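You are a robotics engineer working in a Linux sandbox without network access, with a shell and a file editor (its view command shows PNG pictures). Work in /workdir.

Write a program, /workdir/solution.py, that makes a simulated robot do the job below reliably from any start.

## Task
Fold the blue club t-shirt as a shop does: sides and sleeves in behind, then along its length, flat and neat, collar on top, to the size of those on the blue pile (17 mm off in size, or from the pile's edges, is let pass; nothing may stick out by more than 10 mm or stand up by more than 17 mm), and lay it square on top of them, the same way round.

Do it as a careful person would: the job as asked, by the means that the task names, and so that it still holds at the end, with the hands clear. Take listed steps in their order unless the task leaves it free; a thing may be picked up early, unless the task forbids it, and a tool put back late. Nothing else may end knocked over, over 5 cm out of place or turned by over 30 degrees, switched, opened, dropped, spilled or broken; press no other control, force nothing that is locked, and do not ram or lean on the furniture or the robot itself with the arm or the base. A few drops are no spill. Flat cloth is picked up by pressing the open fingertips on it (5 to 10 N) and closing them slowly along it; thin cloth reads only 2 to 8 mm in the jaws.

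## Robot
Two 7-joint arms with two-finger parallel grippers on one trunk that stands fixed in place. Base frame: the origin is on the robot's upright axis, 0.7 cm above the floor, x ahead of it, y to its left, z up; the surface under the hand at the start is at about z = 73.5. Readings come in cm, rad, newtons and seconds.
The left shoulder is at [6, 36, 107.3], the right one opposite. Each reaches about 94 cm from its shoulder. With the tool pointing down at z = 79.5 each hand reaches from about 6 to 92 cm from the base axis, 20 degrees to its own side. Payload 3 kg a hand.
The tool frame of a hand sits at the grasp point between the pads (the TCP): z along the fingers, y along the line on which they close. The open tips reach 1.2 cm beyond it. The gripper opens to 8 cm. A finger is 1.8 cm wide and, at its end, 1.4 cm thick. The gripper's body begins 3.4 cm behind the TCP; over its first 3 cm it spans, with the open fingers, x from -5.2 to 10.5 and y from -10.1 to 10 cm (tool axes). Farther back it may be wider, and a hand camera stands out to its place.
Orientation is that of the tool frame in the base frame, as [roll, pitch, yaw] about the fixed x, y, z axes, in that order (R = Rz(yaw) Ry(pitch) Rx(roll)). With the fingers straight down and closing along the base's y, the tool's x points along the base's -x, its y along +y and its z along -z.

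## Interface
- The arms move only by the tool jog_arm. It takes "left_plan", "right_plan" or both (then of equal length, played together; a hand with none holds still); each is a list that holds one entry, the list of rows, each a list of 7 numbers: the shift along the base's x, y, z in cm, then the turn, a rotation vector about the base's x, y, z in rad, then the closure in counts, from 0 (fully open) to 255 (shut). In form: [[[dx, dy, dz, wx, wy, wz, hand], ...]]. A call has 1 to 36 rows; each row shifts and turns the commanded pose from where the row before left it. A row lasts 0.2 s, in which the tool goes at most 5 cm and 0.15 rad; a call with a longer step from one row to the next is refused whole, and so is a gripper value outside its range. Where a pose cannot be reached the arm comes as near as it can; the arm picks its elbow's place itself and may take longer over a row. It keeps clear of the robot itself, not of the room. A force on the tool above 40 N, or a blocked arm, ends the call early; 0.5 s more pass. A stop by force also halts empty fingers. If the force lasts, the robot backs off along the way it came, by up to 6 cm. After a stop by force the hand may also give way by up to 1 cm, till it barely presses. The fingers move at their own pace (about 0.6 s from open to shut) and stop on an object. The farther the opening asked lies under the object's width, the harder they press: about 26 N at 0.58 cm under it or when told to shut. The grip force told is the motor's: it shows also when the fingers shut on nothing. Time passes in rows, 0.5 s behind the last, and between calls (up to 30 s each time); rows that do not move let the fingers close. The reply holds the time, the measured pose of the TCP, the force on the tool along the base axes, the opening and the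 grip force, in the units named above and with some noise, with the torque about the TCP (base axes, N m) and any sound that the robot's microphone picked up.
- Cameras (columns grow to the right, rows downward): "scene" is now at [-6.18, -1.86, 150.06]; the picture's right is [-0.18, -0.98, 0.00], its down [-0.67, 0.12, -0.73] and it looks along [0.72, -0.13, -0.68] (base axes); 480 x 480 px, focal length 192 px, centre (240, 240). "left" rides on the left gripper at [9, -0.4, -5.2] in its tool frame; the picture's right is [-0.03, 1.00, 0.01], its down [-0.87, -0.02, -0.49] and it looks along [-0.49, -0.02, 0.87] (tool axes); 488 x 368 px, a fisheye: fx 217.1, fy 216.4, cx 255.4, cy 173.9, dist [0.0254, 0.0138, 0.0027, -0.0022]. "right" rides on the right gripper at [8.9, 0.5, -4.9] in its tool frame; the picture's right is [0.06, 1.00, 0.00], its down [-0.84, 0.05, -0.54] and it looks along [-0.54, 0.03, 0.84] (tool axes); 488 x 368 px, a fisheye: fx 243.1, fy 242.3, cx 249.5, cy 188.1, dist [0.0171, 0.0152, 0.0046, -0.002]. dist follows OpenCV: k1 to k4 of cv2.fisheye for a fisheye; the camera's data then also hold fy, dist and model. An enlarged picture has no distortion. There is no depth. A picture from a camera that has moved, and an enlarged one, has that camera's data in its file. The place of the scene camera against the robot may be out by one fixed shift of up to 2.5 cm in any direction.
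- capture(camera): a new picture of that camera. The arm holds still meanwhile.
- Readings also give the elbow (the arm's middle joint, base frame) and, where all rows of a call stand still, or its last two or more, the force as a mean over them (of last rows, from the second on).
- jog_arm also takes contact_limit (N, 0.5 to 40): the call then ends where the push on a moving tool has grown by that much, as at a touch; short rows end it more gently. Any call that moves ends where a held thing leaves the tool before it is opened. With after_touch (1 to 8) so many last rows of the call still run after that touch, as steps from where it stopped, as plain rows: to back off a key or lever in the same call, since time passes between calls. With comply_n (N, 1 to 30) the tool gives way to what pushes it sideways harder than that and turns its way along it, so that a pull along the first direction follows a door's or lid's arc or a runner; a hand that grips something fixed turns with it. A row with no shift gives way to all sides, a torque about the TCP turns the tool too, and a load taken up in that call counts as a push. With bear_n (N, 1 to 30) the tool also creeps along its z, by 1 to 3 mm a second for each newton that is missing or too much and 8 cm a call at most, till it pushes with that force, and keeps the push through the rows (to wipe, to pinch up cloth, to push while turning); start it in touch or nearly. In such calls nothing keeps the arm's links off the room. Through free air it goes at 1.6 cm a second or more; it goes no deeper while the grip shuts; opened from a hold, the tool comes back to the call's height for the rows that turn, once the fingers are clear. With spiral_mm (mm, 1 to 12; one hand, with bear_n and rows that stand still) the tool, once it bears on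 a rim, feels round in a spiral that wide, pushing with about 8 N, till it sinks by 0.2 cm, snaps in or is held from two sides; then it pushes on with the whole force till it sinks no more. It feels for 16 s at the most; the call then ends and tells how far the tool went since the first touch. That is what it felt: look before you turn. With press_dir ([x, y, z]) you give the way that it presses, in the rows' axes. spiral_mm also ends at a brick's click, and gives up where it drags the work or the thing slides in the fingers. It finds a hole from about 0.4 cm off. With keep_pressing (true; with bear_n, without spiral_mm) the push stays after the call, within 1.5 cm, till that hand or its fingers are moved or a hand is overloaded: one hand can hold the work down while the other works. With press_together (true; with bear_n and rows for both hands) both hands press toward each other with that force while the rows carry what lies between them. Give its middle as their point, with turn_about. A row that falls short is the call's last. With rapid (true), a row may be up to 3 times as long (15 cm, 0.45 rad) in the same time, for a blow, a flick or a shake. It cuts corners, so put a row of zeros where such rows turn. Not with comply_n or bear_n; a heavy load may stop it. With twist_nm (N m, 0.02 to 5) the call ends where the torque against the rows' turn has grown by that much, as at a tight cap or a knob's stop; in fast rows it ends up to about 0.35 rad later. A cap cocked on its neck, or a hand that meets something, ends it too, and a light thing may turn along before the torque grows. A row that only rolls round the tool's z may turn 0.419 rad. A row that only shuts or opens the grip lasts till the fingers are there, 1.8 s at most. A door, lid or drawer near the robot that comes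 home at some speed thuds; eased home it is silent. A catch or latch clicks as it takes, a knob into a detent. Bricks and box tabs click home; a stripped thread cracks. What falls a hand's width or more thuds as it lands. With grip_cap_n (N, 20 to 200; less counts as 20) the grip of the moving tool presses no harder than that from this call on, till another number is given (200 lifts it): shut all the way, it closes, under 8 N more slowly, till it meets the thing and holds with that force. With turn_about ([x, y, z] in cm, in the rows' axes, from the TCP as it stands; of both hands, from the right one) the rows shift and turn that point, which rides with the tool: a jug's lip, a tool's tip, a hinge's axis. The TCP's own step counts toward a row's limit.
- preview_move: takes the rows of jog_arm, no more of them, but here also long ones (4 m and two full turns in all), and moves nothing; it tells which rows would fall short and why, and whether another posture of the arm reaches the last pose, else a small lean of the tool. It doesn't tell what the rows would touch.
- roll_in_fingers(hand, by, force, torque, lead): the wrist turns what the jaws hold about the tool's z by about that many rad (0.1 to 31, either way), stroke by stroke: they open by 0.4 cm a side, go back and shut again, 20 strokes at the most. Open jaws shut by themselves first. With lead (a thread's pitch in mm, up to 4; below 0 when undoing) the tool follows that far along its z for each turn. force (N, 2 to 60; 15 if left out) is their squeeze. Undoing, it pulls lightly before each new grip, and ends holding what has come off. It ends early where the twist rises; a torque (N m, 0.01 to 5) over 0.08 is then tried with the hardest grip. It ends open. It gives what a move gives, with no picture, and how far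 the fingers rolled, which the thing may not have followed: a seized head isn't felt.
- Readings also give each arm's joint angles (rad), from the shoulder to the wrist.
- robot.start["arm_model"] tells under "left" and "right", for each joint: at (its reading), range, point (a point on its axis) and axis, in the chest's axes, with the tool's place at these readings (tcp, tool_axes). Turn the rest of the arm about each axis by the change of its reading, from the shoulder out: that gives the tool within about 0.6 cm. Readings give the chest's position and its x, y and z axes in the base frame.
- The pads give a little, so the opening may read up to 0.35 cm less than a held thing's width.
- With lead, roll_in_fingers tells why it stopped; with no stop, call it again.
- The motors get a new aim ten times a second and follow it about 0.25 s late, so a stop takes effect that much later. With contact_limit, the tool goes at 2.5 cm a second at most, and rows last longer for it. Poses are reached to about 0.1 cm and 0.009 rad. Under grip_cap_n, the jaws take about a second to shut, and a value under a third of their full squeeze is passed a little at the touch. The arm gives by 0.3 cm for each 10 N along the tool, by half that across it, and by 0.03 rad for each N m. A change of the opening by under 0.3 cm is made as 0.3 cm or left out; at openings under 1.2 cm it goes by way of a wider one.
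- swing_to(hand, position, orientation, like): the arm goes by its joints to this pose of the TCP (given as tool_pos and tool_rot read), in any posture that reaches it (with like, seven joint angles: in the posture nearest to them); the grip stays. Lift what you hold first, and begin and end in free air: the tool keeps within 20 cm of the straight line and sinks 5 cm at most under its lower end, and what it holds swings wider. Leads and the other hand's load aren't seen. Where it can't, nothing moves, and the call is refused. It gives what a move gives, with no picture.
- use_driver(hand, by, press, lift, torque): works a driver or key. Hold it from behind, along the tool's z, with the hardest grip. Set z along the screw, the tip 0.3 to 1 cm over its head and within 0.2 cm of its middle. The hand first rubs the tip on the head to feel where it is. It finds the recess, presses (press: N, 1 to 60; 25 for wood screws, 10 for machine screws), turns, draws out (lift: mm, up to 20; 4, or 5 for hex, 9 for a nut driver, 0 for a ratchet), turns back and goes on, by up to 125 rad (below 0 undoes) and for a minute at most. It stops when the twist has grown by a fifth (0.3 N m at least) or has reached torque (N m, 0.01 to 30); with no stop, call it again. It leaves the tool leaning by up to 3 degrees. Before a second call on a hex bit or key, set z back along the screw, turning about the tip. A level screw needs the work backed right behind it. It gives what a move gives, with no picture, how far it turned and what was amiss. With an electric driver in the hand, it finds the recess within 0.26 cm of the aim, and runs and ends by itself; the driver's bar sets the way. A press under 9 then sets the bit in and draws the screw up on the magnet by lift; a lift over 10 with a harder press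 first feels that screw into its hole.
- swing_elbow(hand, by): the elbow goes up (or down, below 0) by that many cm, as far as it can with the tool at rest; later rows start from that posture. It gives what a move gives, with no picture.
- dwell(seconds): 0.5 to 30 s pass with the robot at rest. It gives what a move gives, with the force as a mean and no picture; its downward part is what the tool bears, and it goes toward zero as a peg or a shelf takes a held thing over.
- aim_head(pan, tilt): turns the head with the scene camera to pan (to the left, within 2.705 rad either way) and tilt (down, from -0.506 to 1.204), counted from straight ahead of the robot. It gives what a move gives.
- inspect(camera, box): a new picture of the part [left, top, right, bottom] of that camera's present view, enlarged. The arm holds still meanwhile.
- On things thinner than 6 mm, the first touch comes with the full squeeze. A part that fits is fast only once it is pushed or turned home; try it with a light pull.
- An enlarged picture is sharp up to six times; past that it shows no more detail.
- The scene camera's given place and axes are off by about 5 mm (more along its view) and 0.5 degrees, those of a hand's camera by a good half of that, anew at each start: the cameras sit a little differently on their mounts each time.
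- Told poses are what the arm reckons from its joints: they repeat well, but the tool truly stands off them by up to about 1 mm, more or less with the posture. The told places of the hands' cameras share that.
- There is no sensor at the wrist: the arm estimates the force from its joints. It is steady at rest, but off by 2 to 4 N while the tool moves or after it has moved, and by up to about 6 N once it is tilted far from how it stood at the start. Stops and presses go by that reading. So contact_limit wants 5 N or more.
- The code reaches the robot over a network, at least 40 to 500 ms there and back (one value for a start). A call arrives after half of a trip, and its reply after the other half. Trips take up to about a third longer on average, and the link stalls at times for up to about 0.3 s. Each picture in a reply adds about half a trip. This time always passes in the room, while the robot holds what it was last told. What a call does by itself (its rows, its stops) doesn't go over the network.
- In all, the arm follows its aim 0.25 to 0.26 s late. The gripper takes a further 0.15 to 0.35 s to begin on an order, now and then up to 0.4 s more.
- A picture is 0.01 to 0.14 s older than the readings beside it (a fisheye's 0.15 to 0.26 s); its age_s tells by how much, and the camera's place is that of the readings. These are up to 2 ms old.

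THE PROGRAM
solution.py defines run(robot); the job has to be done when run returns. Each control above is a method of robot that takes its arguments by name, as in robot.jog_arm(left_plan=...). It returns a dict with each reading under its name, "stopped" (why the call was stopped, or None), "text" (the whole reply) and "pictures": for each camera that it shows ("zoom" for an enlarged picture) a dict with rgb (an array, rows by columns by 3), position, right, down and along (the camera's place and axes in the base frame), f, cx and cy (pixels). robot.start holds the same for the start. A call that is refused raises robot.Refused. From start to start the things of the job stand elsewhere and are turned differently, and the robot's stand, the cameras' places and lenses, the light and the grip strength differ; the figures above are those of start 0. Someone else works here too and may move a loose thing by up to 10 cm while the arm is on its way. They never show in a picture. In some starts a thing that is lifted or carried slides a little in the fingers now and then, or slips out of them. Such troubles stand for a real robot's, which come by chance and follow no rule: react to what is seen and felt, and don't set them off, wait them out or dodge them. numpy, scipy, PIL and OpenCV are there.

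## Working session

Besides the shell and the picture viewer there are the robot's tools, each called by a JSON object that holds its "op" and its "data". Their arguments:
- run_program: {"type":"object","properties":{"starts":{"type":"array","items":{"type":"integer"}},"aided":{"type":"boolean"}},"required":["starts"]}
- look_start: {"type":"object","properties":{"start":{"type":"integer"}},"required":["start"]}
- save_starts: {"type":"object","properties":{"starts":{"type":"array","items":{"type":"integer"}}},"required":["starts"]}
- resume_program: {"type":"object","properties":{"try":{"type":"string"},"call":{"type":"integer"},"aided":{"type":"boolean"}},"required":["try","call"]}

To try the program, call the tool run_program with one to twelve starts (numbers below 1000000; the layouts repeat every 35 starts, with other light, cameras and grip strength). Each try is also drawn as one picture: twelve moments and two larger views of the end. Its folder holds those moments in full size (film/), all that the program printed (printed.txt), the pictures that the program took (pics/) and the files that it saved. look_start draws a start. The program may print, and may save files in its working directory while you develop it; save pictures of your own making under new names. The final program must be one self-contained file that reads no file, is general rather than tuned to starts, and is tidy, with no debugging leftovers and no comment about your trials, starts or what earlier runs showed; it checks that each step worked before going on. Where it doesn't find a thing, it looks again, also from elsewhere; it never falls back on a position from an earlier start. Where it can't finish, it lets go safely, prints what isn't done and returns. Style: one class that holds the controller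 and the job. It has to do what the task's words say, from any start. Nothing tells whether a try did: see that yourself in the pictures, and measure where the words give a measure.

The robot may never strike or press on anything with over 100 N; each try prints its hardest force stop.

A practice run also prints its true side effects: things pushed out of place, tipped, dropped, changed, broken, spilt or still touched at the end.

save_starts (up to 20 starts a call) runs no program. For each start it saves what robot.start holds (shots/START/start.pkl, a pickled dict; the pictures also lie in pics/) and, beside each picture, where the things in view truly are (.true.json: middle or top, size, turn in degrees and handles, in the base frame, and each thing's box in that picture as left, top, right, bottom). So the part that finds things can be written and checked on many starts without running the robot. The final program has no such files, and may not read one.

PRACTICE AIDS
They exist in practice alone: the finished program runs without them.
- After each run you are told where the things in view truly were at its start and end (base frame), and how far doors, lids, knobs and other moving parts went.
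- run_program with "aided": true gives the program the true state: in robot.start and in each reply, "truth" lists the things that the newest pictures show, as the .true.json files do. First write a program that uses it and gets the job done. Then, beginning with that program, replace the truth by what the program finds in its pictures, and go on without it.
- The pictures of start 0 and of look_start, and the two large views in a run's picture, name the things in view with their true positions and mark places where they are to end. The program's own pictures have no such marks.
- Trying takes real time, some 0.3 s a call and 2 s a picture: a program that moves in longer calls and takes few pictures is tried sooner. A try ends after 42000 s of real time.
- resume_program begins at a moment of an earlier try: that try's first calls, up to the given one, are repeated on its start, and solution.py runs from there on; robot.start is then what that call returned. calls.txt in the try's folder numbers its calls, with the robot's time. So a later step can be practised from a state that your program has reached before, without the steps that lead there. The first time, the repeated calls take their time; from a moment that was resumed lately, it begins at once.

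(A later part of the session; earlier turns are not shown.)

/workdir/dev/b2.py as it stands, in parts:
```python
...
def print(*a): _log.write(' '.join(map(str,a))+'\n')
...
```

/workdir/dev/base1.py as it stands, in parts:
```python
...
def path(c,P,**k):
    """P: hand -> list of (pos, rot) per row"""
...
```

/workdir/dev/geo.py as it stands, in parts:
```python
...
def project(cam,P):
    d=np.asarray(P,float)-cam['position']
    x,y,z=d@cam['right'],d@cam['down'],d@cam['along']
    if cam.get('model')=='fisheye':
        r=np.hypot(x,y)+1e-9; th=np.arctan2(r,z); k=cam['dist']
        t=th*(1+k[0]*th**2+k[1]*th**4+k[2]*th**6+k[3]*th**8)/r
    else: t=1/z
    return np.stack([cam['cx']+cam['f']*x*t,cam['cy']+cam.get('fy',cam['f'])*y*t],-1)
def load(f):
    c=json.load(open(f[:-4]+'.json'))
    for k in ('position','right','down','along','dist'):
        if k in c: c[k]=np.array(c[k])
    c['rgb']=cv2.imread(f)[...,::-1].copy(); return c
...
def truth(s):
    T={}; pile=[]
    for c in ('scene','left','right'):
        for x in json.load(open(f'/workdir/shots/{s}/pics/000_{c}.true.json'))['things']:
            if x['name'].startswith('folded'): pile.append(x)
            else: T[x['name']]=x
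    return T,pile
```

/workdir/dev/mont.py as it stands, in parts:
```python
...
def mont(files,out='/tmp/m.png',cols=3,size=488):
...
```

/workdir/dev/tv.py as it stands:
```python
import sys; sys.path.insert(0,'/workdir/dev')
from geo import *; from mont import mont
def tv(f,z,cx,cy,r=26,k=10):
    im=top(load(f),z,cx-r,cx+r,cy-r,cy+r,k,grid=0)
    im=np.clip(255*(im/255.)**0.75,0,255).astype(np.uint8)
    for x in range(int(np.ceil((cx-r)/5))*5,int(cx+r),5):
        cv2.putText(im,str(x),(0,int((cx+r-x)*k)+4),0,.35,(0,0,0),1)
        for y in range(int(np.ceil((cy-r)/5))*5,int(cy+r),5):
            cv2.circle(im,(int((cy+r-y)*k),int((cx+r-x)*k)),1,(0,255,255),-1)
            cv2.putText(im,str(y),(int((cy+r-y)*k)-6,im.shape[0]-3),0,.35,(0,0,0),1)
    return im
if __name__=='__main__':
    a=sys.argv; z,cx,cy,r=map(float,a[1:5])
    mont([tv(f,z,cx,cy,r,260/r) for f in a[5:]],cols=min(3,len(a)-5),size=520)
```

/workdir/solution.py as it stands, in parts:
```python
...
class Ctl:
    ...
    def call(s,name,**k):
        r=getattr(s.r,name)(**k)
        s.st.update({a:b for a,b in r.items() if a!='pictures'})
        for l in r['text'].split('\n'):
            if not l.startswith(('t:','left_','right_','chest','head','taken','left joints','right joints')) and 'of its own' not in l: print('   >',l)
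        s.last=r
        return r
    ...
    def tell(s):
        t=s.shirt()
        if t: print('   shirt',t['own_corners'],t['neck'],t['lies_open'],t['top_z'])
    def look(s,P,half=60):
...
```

View /tmp/m.png

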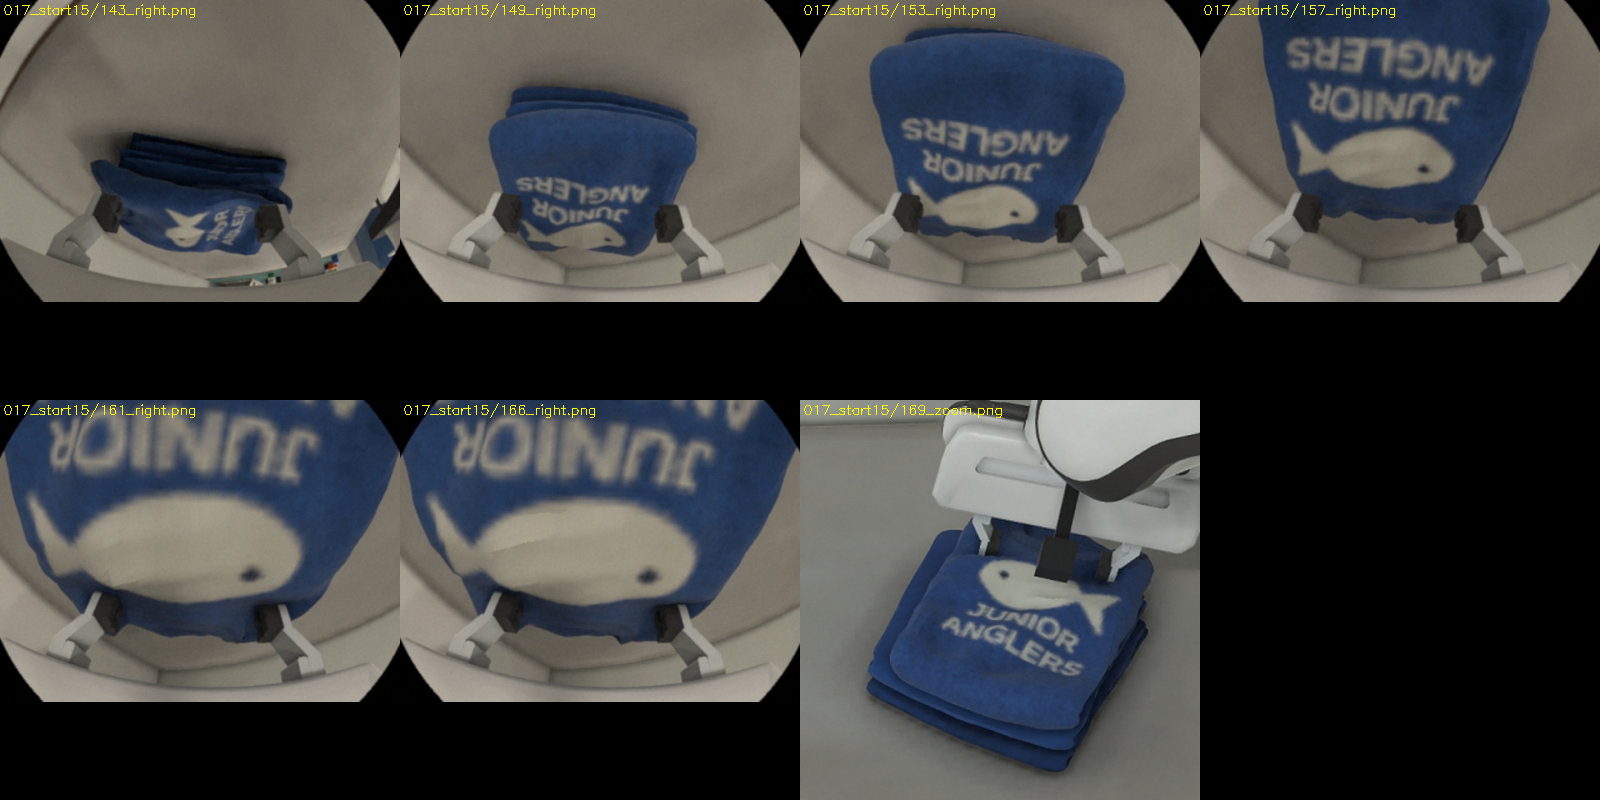

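```bash
cd /workdir && grep ">" runs/017_start15/log.txt | sort | uniq -c | sort -rn | cut -c1-260 | head -14; python3 - <<'EOF'
import pickle,numpy as np
s=pickle.load(open('shots/15/start.pkl','rb'))
print(s.keys()); 
for h in ('left','right'):
    m=s['arm_model'][h]; print(h,m)
print(s['text'][:1500])
EOF
```

```text
     20    > hardest press of base, trunk or arm so far: 35 N
     13    > stops so far: 1
      2    > the right forearm leant on something, up to 26 N
      2    > stops so far: 5
      2    > stopped in row 2 (right hand): the arm was blocked; the commanded pose is now the measured one
      2    > stopped in row 2 (right hand): the arm was blocked (forearm on something outside); the commanded pose is now the measured one
      1    > the right forearm leant on something, up to 43 N
      1    > the right forearm leant on something, up to 37 N
      1    > the right forearm leant on something, up to 30 N
      1    > the right forearm leant on something, up to 25 N
      1    > the right forearm leant on something, up to 17 N
      1    > stops so far: 7
      1    > stops so far: 6
      1    > stops so far: 4
dict_keys(['stopped', 'text', 't', 'left_tool_pos', 'left_tool_rot', 'left_force', 'left_torque', 'left_gripper_width', 'left_gripper_force', 'left_joint angles', 'left_elbow', 'right_tool_pos', 'right_tool_rot', 'right_force', 'right_torque', 'right_gripper_width', 'right_gripper_force', 'right_joint angles', 'right_elbow', 'chest position', 'chest axes', 'head pan, tilt', 'pictures', 'arm_model'])
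left {'at': [0.08954, -0.04747, 0.12741, 2.14641, 0.00698, 1.04126, 0.21223], 'range': [[-2.86234, 2.86234], [-1.72788, 1.72788], [-2.86234, 2.86234], [0.10472, 3.03687], [-2.86234, 2.86234], [-0.57596, 3.12414], [-3.64774, 2.07694]], 'point': [[6.0, 36.0, 0.0], [6.0, 36.0, 0.0], [4.51, 36.13, 31.56], [12.55, 34.36, 31.95], [49.02, 26.4, 19.71], [49.02, 26.4, 19.71], [57.63, 24.54, 9.02]], 'axis': [[0.0, 0.0, -1.0], [0.0895, 0.996, 0.0], [0.0472, -0.0042, -0.9989], [0.2151, 0.9766, 0.006], [-0.844, 0.1828, 0.5043], [0.2117, 0.9773, -0.0001], [-0.0009, 0.0003, 1.0]], 'slides': [False, False, False, False, False, False, False], 'tcp': [57.64, 24.53, -0.98], 'tool_axes': [[-1.0, 0.001, -0.0009], [0.001, 1.0, -0.0003], [0.0009, -0.0003, -1.0]]}
right {'at': [0.15621, 0.06248, 0.09006, 2.04465, -0.00663, 1.03446, 0.24958], 'range': [[-2.86234, 2.86234], [-1.72788, 1.72788], [-2.86234, 2.86234], [0.10472, 3.03687], [-2.86234, 2.86234], [-0.57596, 3.12414], [-3.64774, 2.07694]], 'point': [[6.0, -36.0, 0.0], [6.0, -36.0, 0.0], [7.95, -35.69, 31.54], [15.93, -33.68, 31.03], [52.02, -24.55, 18.51], [52.02, -24.55, 18.51], [60.55, -22.37, 7.81]], 'axis': [[0.0, 0.0, 1.0], [-0.1556, 0.9878, 0.0], [0.0616, 0.0097, 0.9981], [-0.2436, 0.9699, 0.0056], [0.8331, 0.2122, -0.5107], [-0.2469, 0.969, -0.0001], [0.0003, 0.0, -1.0]], 'slides': [False, False, False, False, False, False, False], 'tcp': [60.55, -22.37, -2.19], 'tool_axes': [[-1.0, 0.0, -0.0003], [0.0, 1.0, 0.0], [0.0003, 0.0, -1.0]]}
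t: 0.0
left_tool_pos: [57.63, 24.54, 106.32]
left_tool_rot: [-3.141, 0.002, 3.139]
left_force: [0.0, 0.0, 0.0]
left_torque: [0.0, 0.0, 0.0]
left_gripper_width: 8.01
left_gripper_force: 0.1
left_joint angles: [0.089, -0.047, 0.127, 2.147, 0.007, 1.042, 0.213]
left_elbow: [12.6, 34.4, 139.29]
right_tool_pos: [60.55, -22.37, 105.12]
right_tool_rot: [3.141, 0.0, 3.142]
right_force: [0.0, 0.0, 0.0]
right_torque: [0.0, 0.0, 0.0]
right_gripper_width: 8.01
right_gripper_force: 0.1
right_joint angles: [0.157, 0.063, 0.091, 2.046, -0.007, 1.035, 0.25]
right_elbow: [15.9, -33.71, 138.29]
chest position: [-0.02, 0.02, 107.32]
chest axes: [[1.0, 0.0, 0.0], [0.0, 1.0, 0.0], [0.0, 0.0, 1.0]]
head pan, tilt: [-0.056, 0.853]
```

View /workdir/runs/017_start15/film.png

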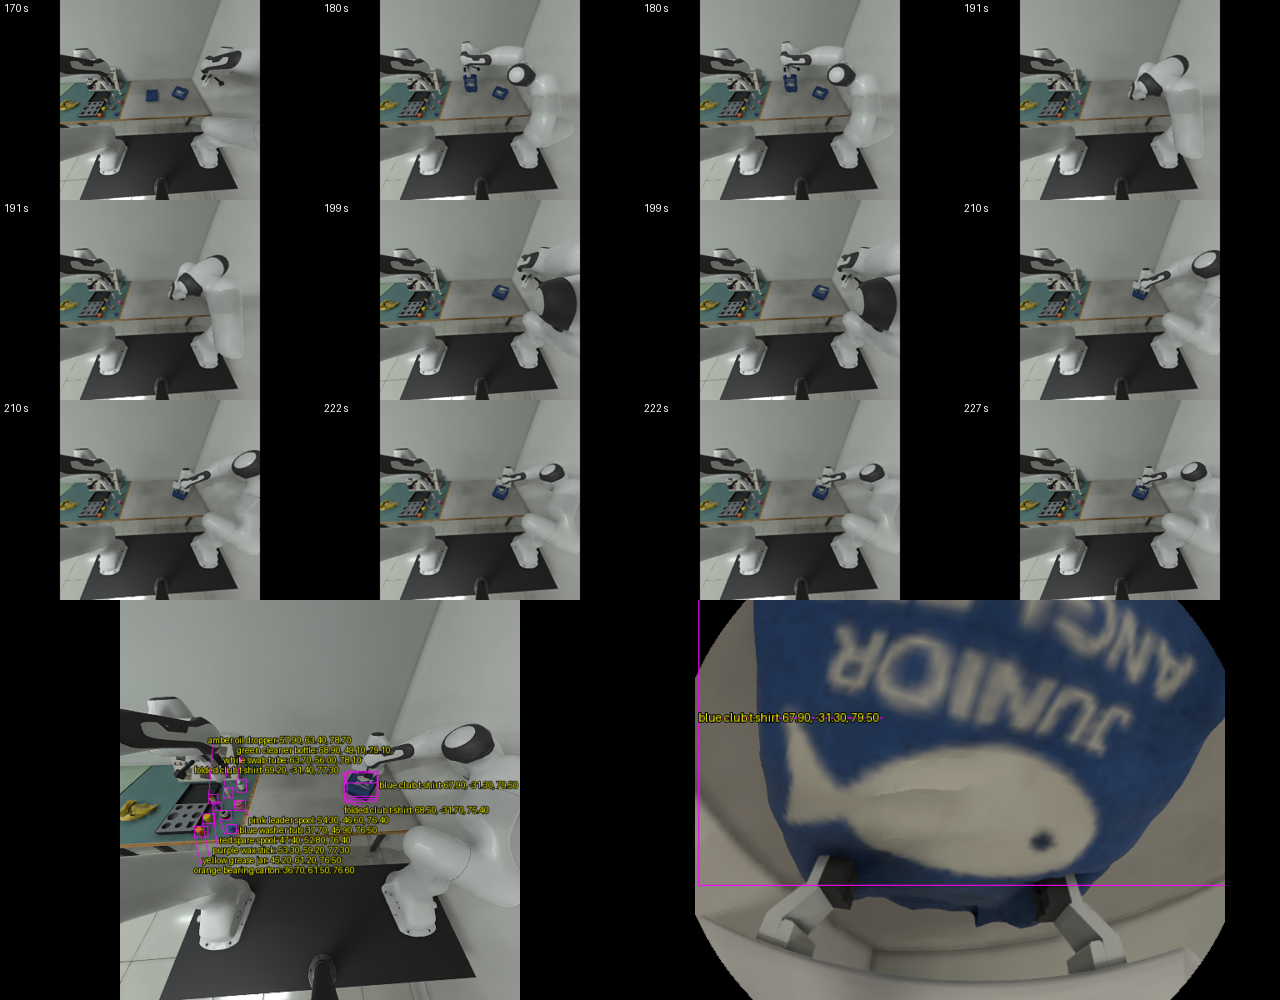

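```bash
cd /workdir
sed -n '42,72p' runs/014_start15/calls.txt | tr '\n' ';'
cat > dev/tab.py <<'EOF'
import sys,pickle; sys.path.insert(0,'/workdir/dev')
from geo import *; from mont import mont
K=3; X0,Y0=0,-90
G=np.stack(np.meshgrid(X0+np.arange(135*K)/K,Y0+np.arange(190*K)/K),-1)
def plan(cam,im,z):
    uv=project(cam,np.dstack([G,np.full(G.shape[:2],z)])).astype(np.float32)
    return cv2.remap(im,uv[...,0],uv[...,1],cv2.INTER_LINEAR)
def blueness(rgb):
    f=cv2.GaussianBlur(rgb.astype(np.float32),(0,0),0.7)+4
    s=np.log(f[...,2]/f[...,0]); return s-np.median(s)
def line(P,angles):
    best=(0,0,0)
    for a in angles:
        d=P@[np.cos(a),np.sin(a)]; b=np.arange(-20,120,.5); h=np.convolve(np.histogram(d,b)[0],np.ones(4),'same'); i=h.argmax()
        if h[i]>best[0]: best=(h[i],a,b[i])
    return best
ims=[]
for s in range(35):
    st=pickle.load(open(f'shots/{s}/start.pkl','rb')); cam=st['pictures']['scene']; T,pl=truth(s); sh=T['blue club t-shirt']; zt=sh['own_corners'][0][2]-.1
    B=plan(cam,blueness(cam['rgb']),zt); P=G[B<-0.3]; c=np.array(sh['centre'][:2])
    n,a,d=line(P[(P[:,0]<c[0]+5)&(np.abs(P[:,1]-c[1])<50)],np.radians(np.arange(-25,25,.5)))
    e=np.array([np.cos(a),np.sin(a)]); nn=np.array([-e[1],e[0]])
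    Q=P[(P@e>d+3)&(P@e<d+65)&(P@nn>c@nn)]; n2,_,m=line(Q,[a+np.pi/2])
    pc=np.array(max(pl,key=lambda p:p['top_z'])['centre'][:2])
    print(s,'yaw %.0f near %.0f (x at y=10: %.0f) n%d mat %.0f n%d | pile a %.0f b %.0f (mat-b %.0f) xy %s | heap a %.0f b %.0f'%(np.degrees(a),d,(d-10*e[1])/e[0],n,m,n2,pc@e-d,pc@nn,m-pc@nn,pc.round(),c@e-d,c@nn))
    im=plan(cam,cam['rgb'],zt)[...,::-1].copy(); px=lambda p:tuple(((p-[X0,Y0])*K).astype(int))
    C=[e*d+nn*m,e*(d+70)+nn*m,e*(d+70)+nn*(m-100),e*d+nn*(m-100)]
    for i in range(4): cv2.line(im,px(C[i]),px(C[i-1]),(0,0,255),1)
    ims.append(np.ascontiguousarray(im.transpose(1,0,2)[::-1,::-1]))
mont([ims[i] for i in (0,2,3,5,8,11,12,18,25,29,30,32)],cols=4,size=400)
EOF
python3 dev/tab.py
```

```text
42 75.9 s jog_arm;43 76.9 s jog_arm;44 77.9 s jog_arm;45 83.5 s jog_arm;46 87.5 s jog_arm;47 88.5 s dwell;48 88.6 s inspect;49 94.2 s jog_arm;50 95.5 s jog_arm;51 96.6 s jog_arm;52 99.8 s jog_arm;53 99.9 s inspect;54 100.0 s capture;55 107.4 s jog_arm;56 108.5 s jog_arm;57 109.6 s jog_arm;58 110.8 s jog_arm;59 114.2 s jog_arm;60 117.2 s jog_arm;61 119.8 s jog_arm;62 126.8 s jog_arm;63 126.9 s inspect;64 131.3 s jog_arm;65 132.3 s jog_arm;66 133.3 s jog_arm;67 138.9 s jog_arm;68 142.2 s jog_arm;69 143.4 s jog_arm;70 144.8 s jog_arm;71 149.6 s jog_arm;72 149.7 s inspect;0 yaw -2 near 42 (x at y=10: 43) n1739 mat 41 n564 | pile a 25 b -34 (mat-b 75) xy [ 67. -35.] | heap a 22 b -2
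1 yaw -9 near 34 (x at y=10: 36) n1317 mat 48 n429 | pile a 20 b -32 (mat-b 80) xy [ 48. -40.] | heap a 30 b 4Traceback (most recent call last):
  File "/workdir/dev/tab.py", line 24, in <module>
    pc=np.array(max(pl,key=lambda p:p['top_z'])['centre'][:2])
                ~~~^^^^^^^^^^^^^^^^^^^^^^^^^^^^
ValueError: max() iterable argument is empty
```

View /tmp/m.png

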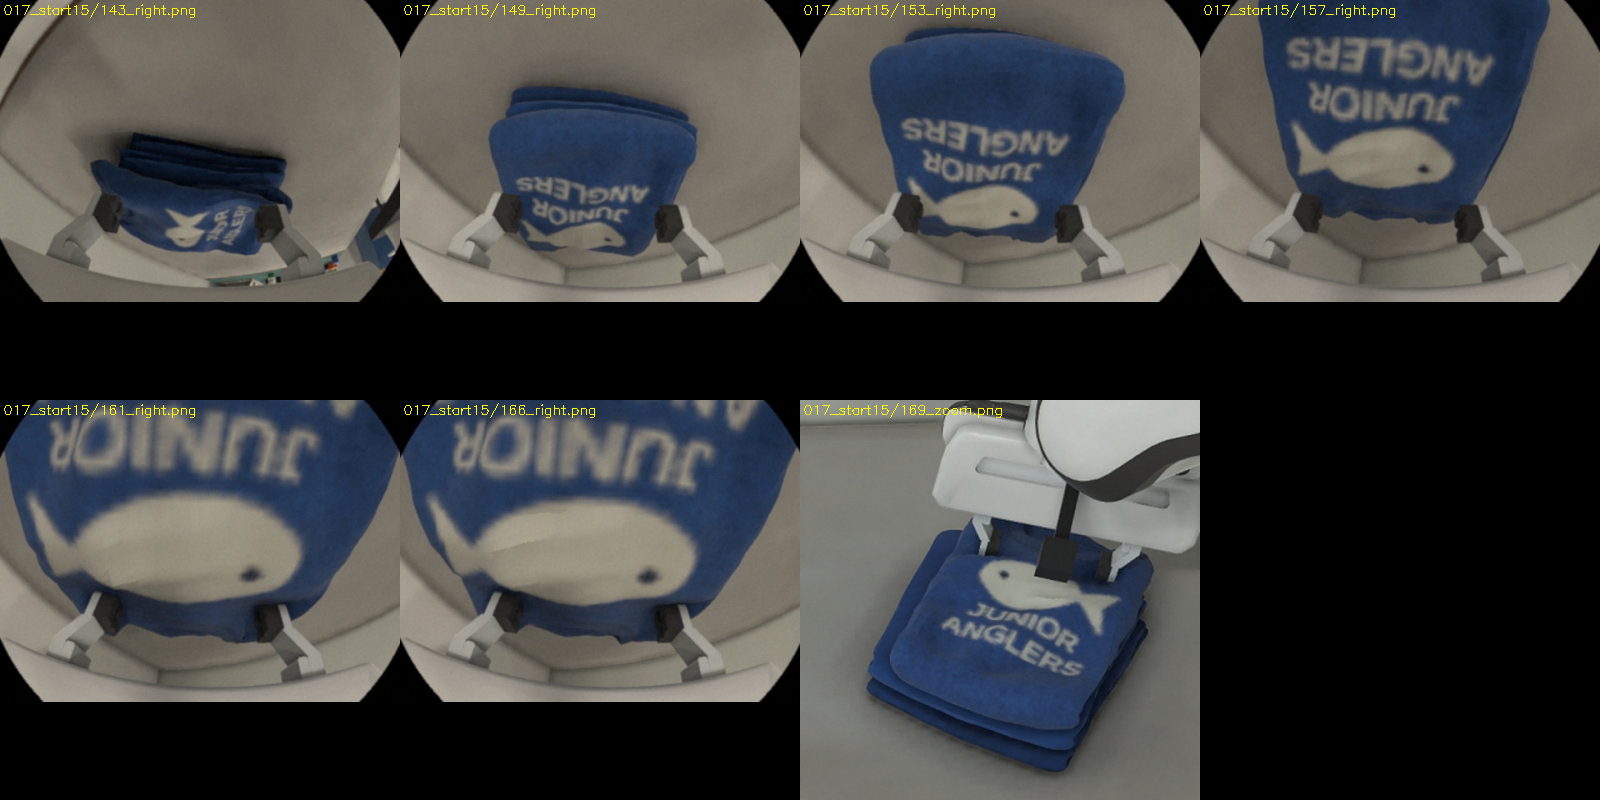

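```bash
cd /workdir && sed -i "s/pc=np.array(max(pl,key=lambda p:p\['top_z'\])\['centre'\]\[:2\])/pc=np.array(max(pl,key=lambda p:p['top_z'])['centre'][:2]) if pl else np.zeros(2)/" dev/tab.py && python3 dev/tab.py
```

```text
0 yaw -2 near 42 (x at y=10: 43) n1739 mat 41 n564 | pile a 25 b -34 (mat-b 75) xy [ 67. -35.] | heap a 22 b -2
1 yaw -9 near 34 (x at y=10: 36) n1317 mat 48 n429 | pile a 20 b -32 (mat-b 80) xy [ 48. -40.] | heap a 30 b 4
2 yaw 12 near 46 (x at y=10: 45) n1787 mat 17 n962 | pile a -46 b 0 (mat-b 17) xy [0. 0.] | heap a 25 b -23
3 yaw 3 near 26 (x at y=10: 25) n607 mat 39 n485 | pile a 22 b -33 (mat-b 72) xy [ 49. -30.] | heap a 22 b -2
4 yaw 6 near 26 (x at y=10: 25) n1008 mat 35 n681 | pile a 30 b -34 (mat-b 69) xy [ 59. -28.] | heap a 28 b -1
5 yaw -4 near 46 (x at y=10: 47) n1564 mat 47 n330 | pile a 24 b -30 (mat-b 77) xy [ 69. -35.] | heap a 21 b 5
6 yaw -6 near 32 (x at y=10: 33) n1704 mat 47 n894 | pile a 36 b -24 (mat-b 71) xy [ 65. -31.] | heap a 30 b 11
7 yaw -14 near 34 (x at y=10: 38) n1188 mat 46 n682 | pile a 24 b -31 (mat-b 78) xy [ 49. -44.] | heap a 26 b 1
8 yaw -2 near 43 (x at y=10: 43) n1728 mat 40 n904 | pile a 25 b -33 (mat-b 72) xy [ 67. -36.] | heap a 24 b 4
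9 yaw -6 near 34 (x at y=10: 35) n1715 mat 46 n936 | pile a 23 b -24 (mat-b 69) xy [ 54. -30.] | heap a 19 b 12
10 yaw 14 near 38 (x at y=10: 37) n1427 mat 16 n549 | pile a 19 b -57 (mat-b 73) xy [ 68. -42.] | heap a 23 b -22
11 yaw 4 near 30 (x at y=10: 29) n1184 mat 23 n815 | pile a 23 b -53 (mat-b 76) xy [ 56. -48.] | heap a 24 b -21
12 yaw 4 near 25 (x at y=10: 24) n1407 mat 36 n949 | pile a 18 b -36 (mat-b 72) xy [ 46. -32.] | heap a 30 b -7
13 yaw -7 near 34 (x at y=10: 35) n674 mat 76 n164 | pile a 30 b -35 (mat-b 111) xy [ 59. -43.] | heap a 25 b 14
14 yaw 4 near 30 (x at y=10: 30) n1054 mat 44 n518 | pile a 30 b -32 (mat-b 76) xy [ 62. -28.] | heap a 32 b 2
15 yaw 0 near 32 (x at y=10: 32) n1766 mat 42 n1066 | pile a 37 b -32 (mat-b 73) xy [ 69. -32.] | heap a 25 b -2
16 yaw 6 near 30 (x at y=10: 29) n1243 mat 36 n736 | pile a 28 b -41 (mat-b 76) xy [ 62. -35.] | heap a 27 b -6
17 yaw 12 near 33 (x at y=10: 32) n820 mat 50 n210 | pile a 26 b -34 (mat-b 84) xy [ 65. -20.] | heap a 21 b 14
18 yaw -8 near 30 (x at y=10: 32) n1089 mat 40 n491 | pile a 31 b -36 (mat-b 76) xy [ 56. -44.] | heap a 28 b 1
19 yaw -6 near 24 (x at y=10: 26) n729 mat 38 n380 | pile a 32 b -37 (mat-b 74) xy [ 53. -42.] | heap a 26 b 4
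20 yaw -4 near 29 (x at y=10: 30) n1059 mat 44 n668 | pile a 28 b -36 (mat-b 80) xy [ 54. -39.] | heap a 21 b -0
21 yaw 10 near 40 (x at y=10: 38) n1752 mat 24 n758 | pile a 20 b -48 (mat-b 71) xy [ 67. -37.] | heap a 25 b -18
22 yaw 11 near 28 (x at y=10: 27) n871 mat 46 n551 | pile a 22 b -36 (mat-b 82) xy [ 56. -26.] | heap a 22 b 13
23 yaw -6 near 28 (x at y=10: 29) n1349 mat 40 n716 | pile a 22 b -26 (mat-b 67) xy [ 46. -31.] | heap a 23 b 7
24 yaw -6 near 36 (x at y=10: 37) n1040 mat 46 n203 | pile a 27 b -32 (mat-b 78) xy [ 59. -39.] | heap a 24 b 15
25 yaw -2 near 45 (x at y=10: 45) n1802 mat 45 n644 | pile a 28 b -31 (mat-b 76) xy [ 72. -35.] | heap a 23 b 3
26 yaw -14 near 34 (x at y=10: 37) n1138 mat 40 n689 | pile a 21 b -32 (mat-b 73) xy [ 46. -44.] | heap a 24 b -3
27 yaw 11 near 32 (x at y=10: 31) n1224 mat 38 n785 | pile a 32 b -32 (mat-b 70) xy [ 69. -19.] | heap a 24 b 4
28 yaw 5 near 36 (x at y=10: 35) n1116 mat 37 n541 | pile a 30 b -34 (mat-b 71) xy [ 69. -28.] | heap a 24 b 1
29 yaw -10 near 34 (x at y=10: 36) n1505 mat 45 n787 | pile a 32 b -25 (mat-b 70) xy [ 61. -35.] | heap a 29 b 1
30 yaw -4 near 46 (x at y=10: 47) n1482 mat 39 n512 | pile a 27 b -35 (mat-b 74) xy [ 71. -40.] | heap a 25 b -3
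31 yaw -14 near 44 (x at y=10: 48) n1815 mat 45 n482 | pile a 24 b -29 (mat-b 74) xy [ 60. -45.] | heap a 26 b 12
32 yaw 2 near 24 (x at y=10: 23) n485 mat 72 n140 | pile a 35 b -28 (mat-b 100) xy [ 60. -26.] | heap a 22 b 13
33 yaw 8 near 30 (x at y=10: 28) n1280 mat 32 n891 | pile a 17 b -48 (mat-b 80) xy [ 53. -41.] | heap a 28 b -2
34 yaw 14 near 44 (x at y=10: 42) n1575 mat 25 n492 | pile a 19 b -51 (mat-b 76) xy [ 73. -34.] | heap a 28 b -11
```

View /tmp/m.png

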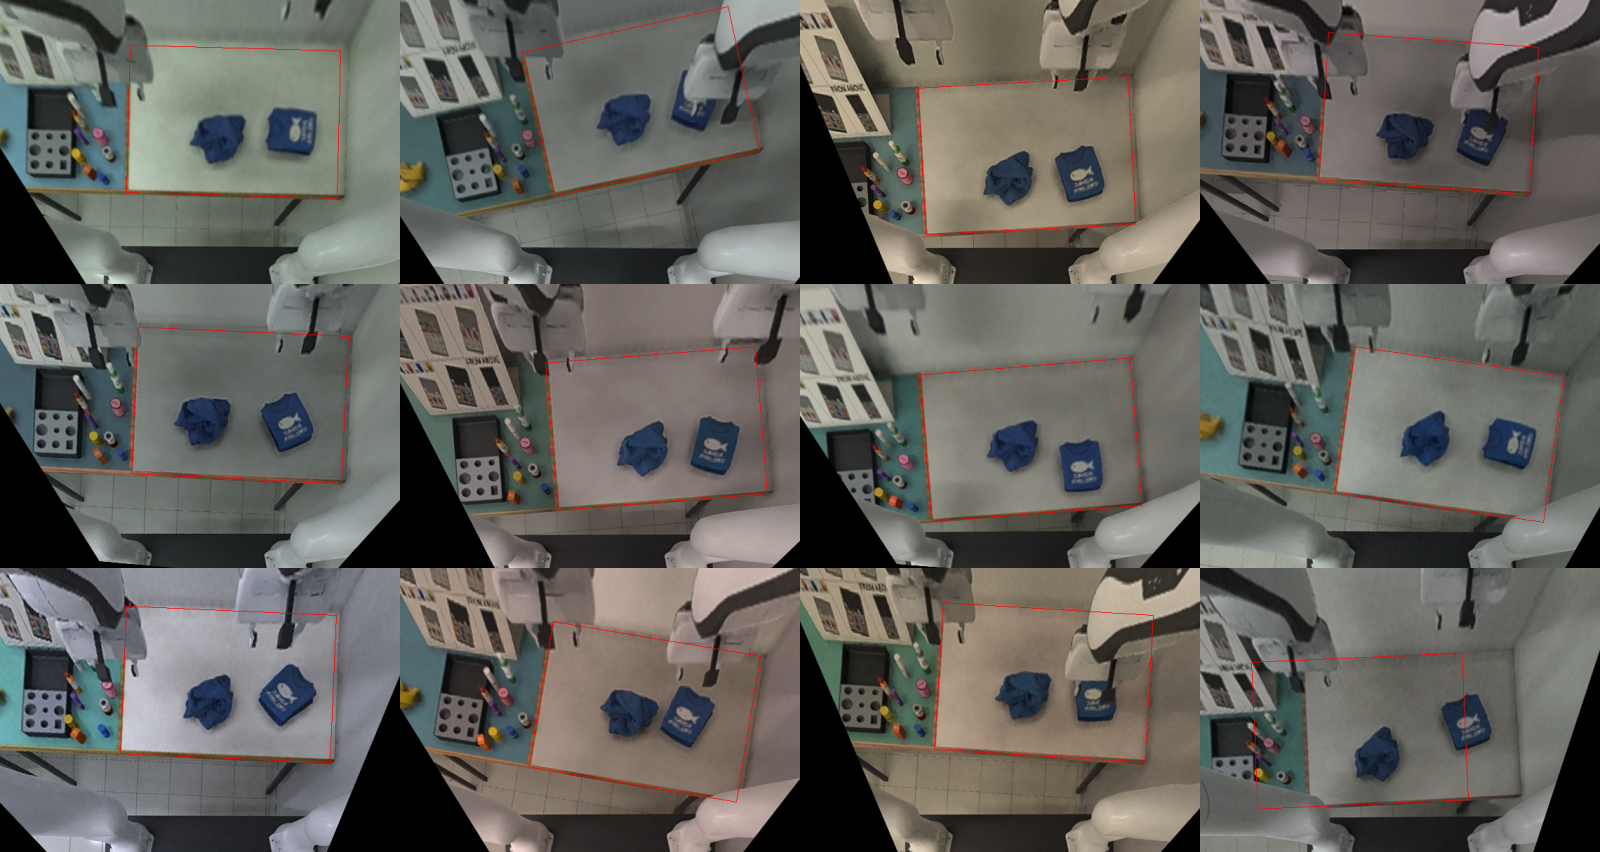

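```bash
cd /workdir
python3 - <<'EOF'
import sys,glob; sys.path.insert(0,'dev')
from tv import *
print(glob.glob('runs/003_start0/pics/*.png'))
ims=[]
for s in range(35):
    T,_=truth(s); sh=T['blue club t-shirt']; c=sh['centre']
    for cam in ('left','right'):
        p=load(f'shots/{s}/pics/000_{cam}.png'); d=np.linalg.norm(p['position'][:2]-c[:2])
        ims.append((d,s,cam))
out=[]
for d,s,cam in sorted(ims)[:3]:
    T,_=truth(s); sh=T['blue club t-shirt']; c=sh['centre']
    im=tv(f'shots/{s}/pics/000_{cam}.png',sh['own_corners'][0][2]+.3,c[0],c[1],17,15)
    for i,p in enumerate(sh['own_corners']+[sh['neck']]): cv2.putText(im,'HhSsN'[i],(int((c[1]+17-p[1])*15)-4,int((c[0]+17-p[0])*15)+4),0,.5,(0,0,255),2)
    out.append(im); print(d,s,cam)
mont(out,cols=3,size=510)
EOF
```

```text
['runs/003_start0/pics/011_zoom.png', 'runs/003_start0/pics/021_zoom.png', 'runs/003_start0/pics/020_scene.png', 'runs/003_start0/pics/005_right.png', 'runs/003_start0/pics/009_scene.png', 'runs/003_start0/pics/000_scene.png', 'runs/003_start0/pics/000_left.png', 'runs/003_start0/pics/018_left.png', 'runs/003_start0/pics/000_right.png', 'runs/003_start0/pics/002_right.png', 'runs/003_start0/pics/006_zoom.png', 'runs/003_start0/pics/010_zoom.png', 'runs/003_start0/pics/022_left.png', 'runs/003_start0/pics/003_zoom.png']
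17.222383690999337 32 left
17.74018038239747 3 right
17.81189770911567 20 right
```

View /tmp/m.png

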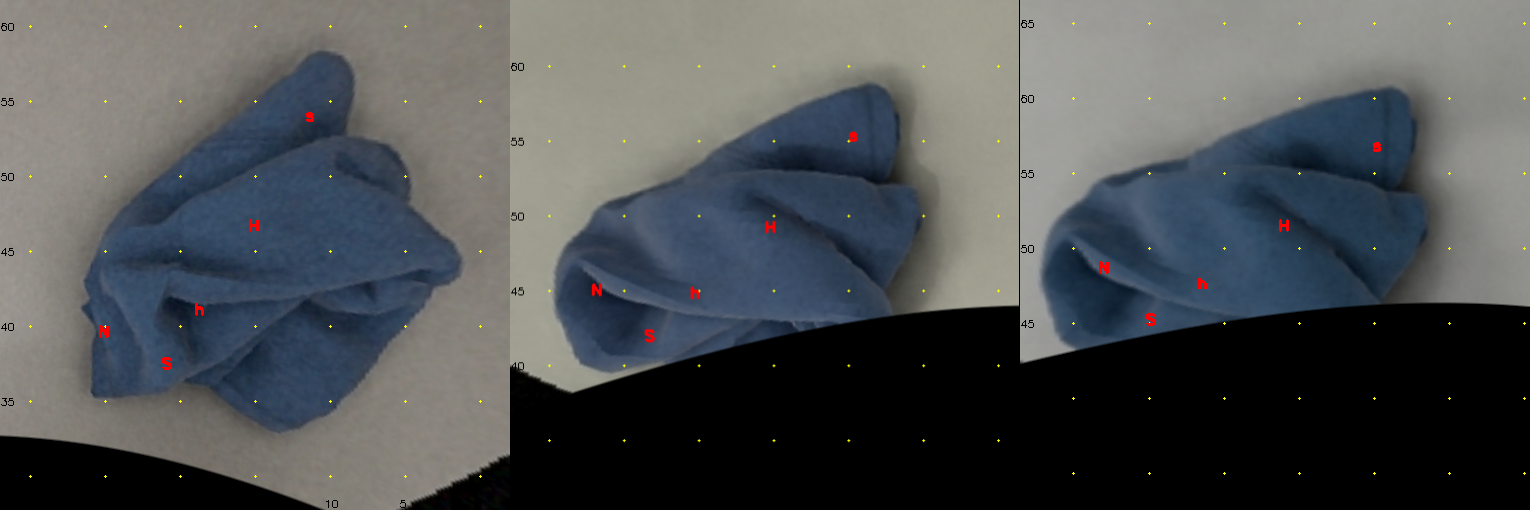

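```bash
cd /workdir && sed -n '/^def run/,$p' runs/011_start15/solution.py; python3 - <<'EOF'
import sys,glob; sys.path.insert(0,'dev')
from geo import *
R=[]
for s in range(35):
    T,pl=truth(s); sh=T['blue club t-shirt']; row=[]
    for cam in ('scene','left','right'):
        p=load(f'shots/{s}/pics/000_{cam}.png'); f=cv2.GaussianBlur(p['rgb'].astype(np.float32),(0,0),.8)+6
        b=np.log(f[...,2]/f[...,0]); lit=f.sum(2)>60; v=b[lit]; ref=np.median(v[v<np.percentile(v,25)+.3]); b-=ref
        u=project(p,sh['centre']).astype(int)
        if 5<u[0]<475 and 5<u[1]<b.shape[0]-5: w=b[u[1]-5:u[1]+6,u[0]-5:u[0]+6]; row+=[ref,np.percentile(w,5),np.median(w),np.median(f[u[1]-5:u[1]+6,u[0]-5:u[0]+6,2])]
        else: row+=[ref,np.nan,np.nan,np.nan]
    R.append(row)
R=np.array(R); np.set_printoptions(precision=2,suppress=True,linewidth=200)
print(np.nanpercentile(R,[0,10,50,90,100],axis=0))
EOF
```

```text
def run(robot):
    c=Ctl(robot,74.5); c.show(); w=13.7
    c.go(seq([c.pair([56,8],25,w),c.pair([66,8],45,w),c.pair([80,8],45,w)]),step=4); c.show('up')
    c.look([80,8,20],60)
    c.go(seq([c.pair([x,8],z,w,0,b) for x,z,b in ((80,42,0),(76,39.5,0),(61,23,0.3),(45,7.5,0.7),(37,2,1))]),step=3); c.show('down')
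    c.setgrip(HANDS,255,n=2,bear_n=3); c.show('bear')
    c.setgrip(HANDS,150); c.show('open')
    c.park(); c.show('away')
    c.look([57,8,0])
    c.above('right',[57,8],shifts=(-3,3))
[[ -0.24   0.58   0.64  63.58  -0.26   0.65   0.7   60.63  -0.24   0.57   0.65  64.89]
 [ -0.18   0.64   0.71  68.19  -0.16   0.7    0.74  68.15  -0.17   0.63   0.72  69.61]
 [ -0.06   0.72   0.79  78.19  -0.08   0.76   0.83  81.07  -0.1    0.74   0.81  84.04]
 [  0.03   0.81   0.88  91.3   -0.01   0.86   0.95 101.64   0.01   0.84   0.95 106.23]
 [  0.09   0.94   1.04 118.48   0.04   0.96   1.   108.63   0.08   0.97   1.02 115.99]]
```

```bash
cd /workdir && cat > dev/main.py <<'EOF'
"""Folds the club t-shirt as a shop does and lays it on the pile.

Lengths are in cm and angles in rad. A pose is [x, y, height over the table,
yaw, lean x, lean y], where the lean is the way the fingers point off the
vertical. On a piece of cloth, v runs from its near end along it, u to its left.
"""
from types import SimpleNamespace

import cv2
import numpy as np
from scipy import ndimage, stats
from scipy.spatial.transform import Rotation

HANDS = ("left", "right")
SIDE = {"left": 1, "right": -1}
OTHER = {"left": "right", "right": "left"}
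SHOULDER = {hand: np.array([6.0, 36.0 * SIDE[hand], 107.3]) for hand in HANDS}
FINGERS_DOWN = Rotation.from_matrix(np.diag([-1.0, 1.0, -1.0]))
FINGER_TIP = 1.2                    # beyond the TCP
WRIST_BACK, WRIST_OFFSET, WRIST_REACH = 20.7, 8.8, 70.3
EASY_REACH = 77.0                   # how far ahead both hands still work upright
ROUGH_TABLE_Z = 73.5

SCALE = 5                           # pixels per cm in the plan views
PLAN_CORNER = np.array([10.0, -80.0])
PLAN = PLAN_CORNER + np.dstack(np.meshgrid(np.arange(105 * SCALE), np.arange(160 * SCALE))) / SCALE

SLEEVE_TIP = np.array([0.738, 1.125])   # u, v of a spread sleeve's tip, in body widths
SIDE_FOLD_LOSS = 1.0                # width that the bend of a side fold takes up
BITE_GAIN = 2.0                     # length that the carrying pinch adds to the top half


def unit(vector):
    return np.asarray(vector, float) / (np.linalg.norm(vector) + 1e-12)


def heading(angle):
    return np.array([np.cos(angle), np.sin(angle)])


def bearing(vector):
    return np.arctan2(vector[1], vector[0])


def left_of(vector):
    return np.array([-vector[1], vector[0]])


def wrap(angle):
    return (angle + np.pi) % (2 * np.pi) - np.pi


class ShirtFolder:
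    """The controller and the job. A step that has not worked raises RuntimeError."""

    def __init__(self, robot):
        self.robot = robot
        self.state = dict(robot.start)
        self.closure = {hand: 0 for hand in HANDS}
        self.table = ROUGH_TABLE_Z
        self.ahead = None           # square to the table's near edge
        self.near = None            # the near edge, along `ahead`
        self.mat = None             # where the free table ends on the left
        self.origin = None          # where the middle of the spread shirt's hem belongs
        self.pile = None
        self.shirt_at = None

    # ------------------------------------------------------------------ motion

    def call(self, name, **arguments):
        try:
            reply = getattr(self.robot, name)(**arguments)
        except self.robot.Refused as refusal:
            raise RuntimeError(f"{name} was refused: {refusal}") from refusal
        self.state.update(reply)
        return reply

    def tool(self, hand):
        return (np.array(self.state[f"{hand}_tool_pos"], float),
                Rotation.from_euler("xyz", self.state[f"{hand}_tool_rot"]))

    @staticmethod
    def easy_yaw(hand, xy):
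        """The yaw in the middle of the wrist's range."""
        return bearing(np.asarray(xy)[:2] - SHOULDER[hand][:2]) - SIDE[hand] * np.pi / 4

    def pose(self, hand, xy, height, camera, lean=(0, 0)):
        """The pose with the hand's camera on the side `camera`, as far as the wrist turns."""
        middle = self.easy_yaw(hand, xy)
        yaw = middle + np.clip(wrap(bearing(camera) + np.pi - middle), -2.7, 2.7)
        return np.array([*xy, height, yaw, *lean], float)

    def now(self, hand):
        position, rotation = self.tool(hand)
        fingers = rotation.apply([0, 0, 1])
        lean = unit(fingers[:2]) * np.arccos(np.clip(-fingers[2], -1, 1))
        camera = (Rotation.from_rotvec([lean[1], -lean[0], 0]).inv() * rotation).apply([1, 0, 0])
        model = self.state["arm_model"][hand]
        wrist = self.state[f"{hand}_joint angles"][6] - np.mean(model["range"][6])
        rough = self.easy_yaw(hand, position) + SIDE[hand] * wrist
        yaw = rough + wrap(bearing(-camera) - rough)
        return np.array([*position[:2], position[2] - self.table, yaw, *lean])

    def frame(self, hand, pose):
        """Position and rotation for a pose, leaning outward as much as the reach demands."""
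        position = pose[:3] + [0, 0, self.table]
        outward = unit((position - SHOULDER[hand])[:2])
        for extra in np.arange(0, 1.3, 0.02):
            lean = pose[4:] + outward * extra
            rotation = (Rotation.from_rotvec([lean[1], -lean[0], 0])
                        * Rotation.from_rotvec([0, 0, pose[3]]) * FINGERS_DOWN)
            fingers = rotation.apply([0, 0, 1])
            wrist = position - WRIST_BACK * fingers - SHOULDER[hand]
            across = np.linalg.norm(np.cross(wrist, fingers)) - WRIST_OFFSET
            if np.hypot(wrist @ fingers, across) < WRIST_REACH:
                break
        return position, rotation

    def move(self, *waypoints, step=4.8, **options):
        """Takes the hands through waypoints, each a dict of poses by hand."""
        hands = list(waypoints[0])
        last = {hand: self.now(hand) for hand in hands}
        frames = [[self.tool(hand) for hand in hands]]
        for goal in waypoints:
            change = {hand: goal[hand] - last[hand] for hand in hands}
            parts = self.parts(change.values(), step, 0.14)
            frames += [[self.frame(hand, last[hand] + change[hand] * (part + 1) / parts)
                        for hand in hands] for part in range(parts)]
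            last = goal
        rows = {hand: [] for hand in hands}
        for before, after in zip(frames, frames[1:]):
            change = [np.r_[b[0] - a[0], (b[1] * a[1].inv()).as_rotvec()]
                      for a, b in zip(before, after)]
            parts = self.parts(change, 4.99, 0.149)
            for hand, shift in zip(hands, change):
                rows[hand] += [[*(shift / parts), self.closure[hand]]] * parts
        holding = [hand for hand in HANDS if self.holds(hand)]
        stopped = self.play(rows, **options)
        if not all(self.holds(hand) for hand in holding):
            raise RuntimeError("the cloth slipped out of the fingers")
        if stopped and "contact_limit" not in options:
            raise RuntimeError(f"the arm was stopped: {stopped}")
        return stopped

    @staticmethod
    def parts(changes, step, turn):
        """Into how many rows these changes of pose have to be cut."""
        return int(np.ceil(max(max(np.linalg.norm(change[:3]) / step,
                                   np.linalg.norm(change[3:]) / turn, 1) for change in changes)))

    def play(self, rows, **options):
        """Sends rows to the arms, and tells why they were stopped, if they were."""
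        for first in range(0, len(next(iter(rows.values()))), 36):
            plans = {f"{hand}_plan": [np.array(plan[first:first + 36], float).tolist()]
                     for hand, plan in rows.items()}
            reply = self.call("jog_arm", **plans, **options)
            if "out of reach" in reply["text"]:
                raise RuntimeError("a pose was out of reach")
            if reply["stopped"]:
                return reply["stopped"]
        return None

    def set_opening(self, hands, opening):
        """Sets the opening for the rows that follow."""
        for hand in hands:
            self.closure[hand] = round(255 * (1 - opening / 8))

    def stand(self, hands, rows=1, **options):
        self.play({hand: [[0] * 6 + [self.closure[hand]]] * rows for hand in hands}, **options)

    def holds(self, hand):
        return self.closure[hand] == 255 and self.state[f"{hand}_gripper_width"] > 0.08

    def spot(self, ahead, left):
        """A place in the working area."""
        return self.origin + ahead * self.ahead + left * left_of(self.ahead)

    def rest_pose(self, hand):
        """Out of the other hand's way; on the right no farther out than the pile."""
        leftward = left_of(self.ahead)
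        if hand == "left":
            return self.pose(hand, self.spot(6, 36), 30, leftward)
        side = max(-36, (self.pile.centre - self.origin) @ leftward + 3)
        return self.pose(hand, self.spot(6, side), 30, -leftward)

    def rest(self, hands=HANDS):
        self.move({hand: self.rest_pose(hand) for hand in hands})
        self.level_elbows(hands)

    def level_elbows(self, hands):
        """Brings elbows that have drifted sideways back up, away from the wall."""
        for hand in hands:
            position, rotation = self.tool(hand)
            wrist = position - WRIST_BACK * rotation.apply([0, 0, 1]) - SHOULDER[hand]
            elbow = self.state[f"{hand}_elbow"] - SHOULDER[hand]
            if abs(elbow[:2] @ left_of(unit(wrist[:2]))) > 5:
                self.call("swing_elbow", hand=hand, by=25)

    def pinch(self, grips, opening, view=None, force=6):
        """Pinches up the cloth at the given poses, if it still lies as in `view`."""
        def raised(by):
            return {hand: pose + [0, 0, by, 0, 0, 0] for hand, pose in grips.items()}

        self.set_opening(grips, opening)
        if view is not None:
            self.move(raised(9))
            hand = next(iter(grips))
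            close = self.plan_view(self.picture(hand))
            around = close.seen & (np.linalg.norm(PLAN - grips[hand][:2], axis=2) < 6)
            if np.mean(close.cloth[around] != view.cloth[around]) > 0.25:
                raise RuntimeError("the shirt was moved")
        self.move(raised(9), raised(2), raised(0.7), raised(0))
        self.stand(grips, rows=2, bear_n=force)
        self.set_opening(grips, 0)
        self.stand(grips)
        if not all(self.holds(hand) for hand in grips):
            self.release(grips, opening)
            raise RuntimeError("the pinch caught no cloth")

    def release(self, hands, opening=3.3, drift=(0, 0)):
        """Opens the fingers and draws them up out of the cloth."""
        self.set_opening(hands, opening)
        self.stand(hands)
        self.move({hand: self.now(hand) + [*drift, 4, 0, 0, 0] for hand in hands},
                  {hand: self.now(hand) + [*drift, 8.5, 0, 0, 0] for hand in hands})

    def let_go(self):
        """Lowers whatever is still held onto the working area and frees the hands."""
        holding = [hand for hand in HANDS if self.holds(hand)]
        idle = [hand for hand in HANDS if hand not in holding[-1:]]
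        self.release(idle)
        self.rest(idle)
        for hand in holding[-1:]:
            pose = self.now(hand)
            self.move({hand: np.r_[self.spot(20, 0), max(pose[2], 8), pose[3], 0, 0]},
                      {hand: np.r_[self.spot(20, 12 * SIDE[hand]), 5, pose[3], 0, 0]})
            self.release([hand])
            self.rest([hand])

    # ------------------------------------------------------------------ vision

    def picture(self, camera):
        """A new picture, with each pixel's blueness against the grey of the room."""
        shot = dict(self.call("capture", camera=camera)["pictures"][camera])
        colour = cv2.GaussianBlur(shot["rgb"].astype(np.float32), (0, 0), 0.7) + 6
        blueness = np.log(colour[..., 2] / colour[..., 0])
        lit = colour.sum(axis=2) > 50
        greyish = lit & (blueness < np.percentile(blueness[lit], 25) + 0.3)
        shot["blueness"] = np.where(lit, blueness - np.median(blueness[greyish]), 0)
        if camera in HANDS:
            position, rotation = self.tool(camera)
            sight = position + rotation.apply([1.5, 0, 1.8]) - shot["position"]
            shot["clear of fingers"] = np.cross(rotation.apply([0, 1, 0]), sight)
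        return shot

    @staticmethod
    def segment(shot, points):
        """What a picture shows on a grid of points in space."""
        rays = points - shot["position"]
        x, y, z = (rays @ shot[axis] for axis in ("right", "down", "along"))
        if shot.get("model") == "fisheye":
            radius = np.hypot(x, y) + 1e-9
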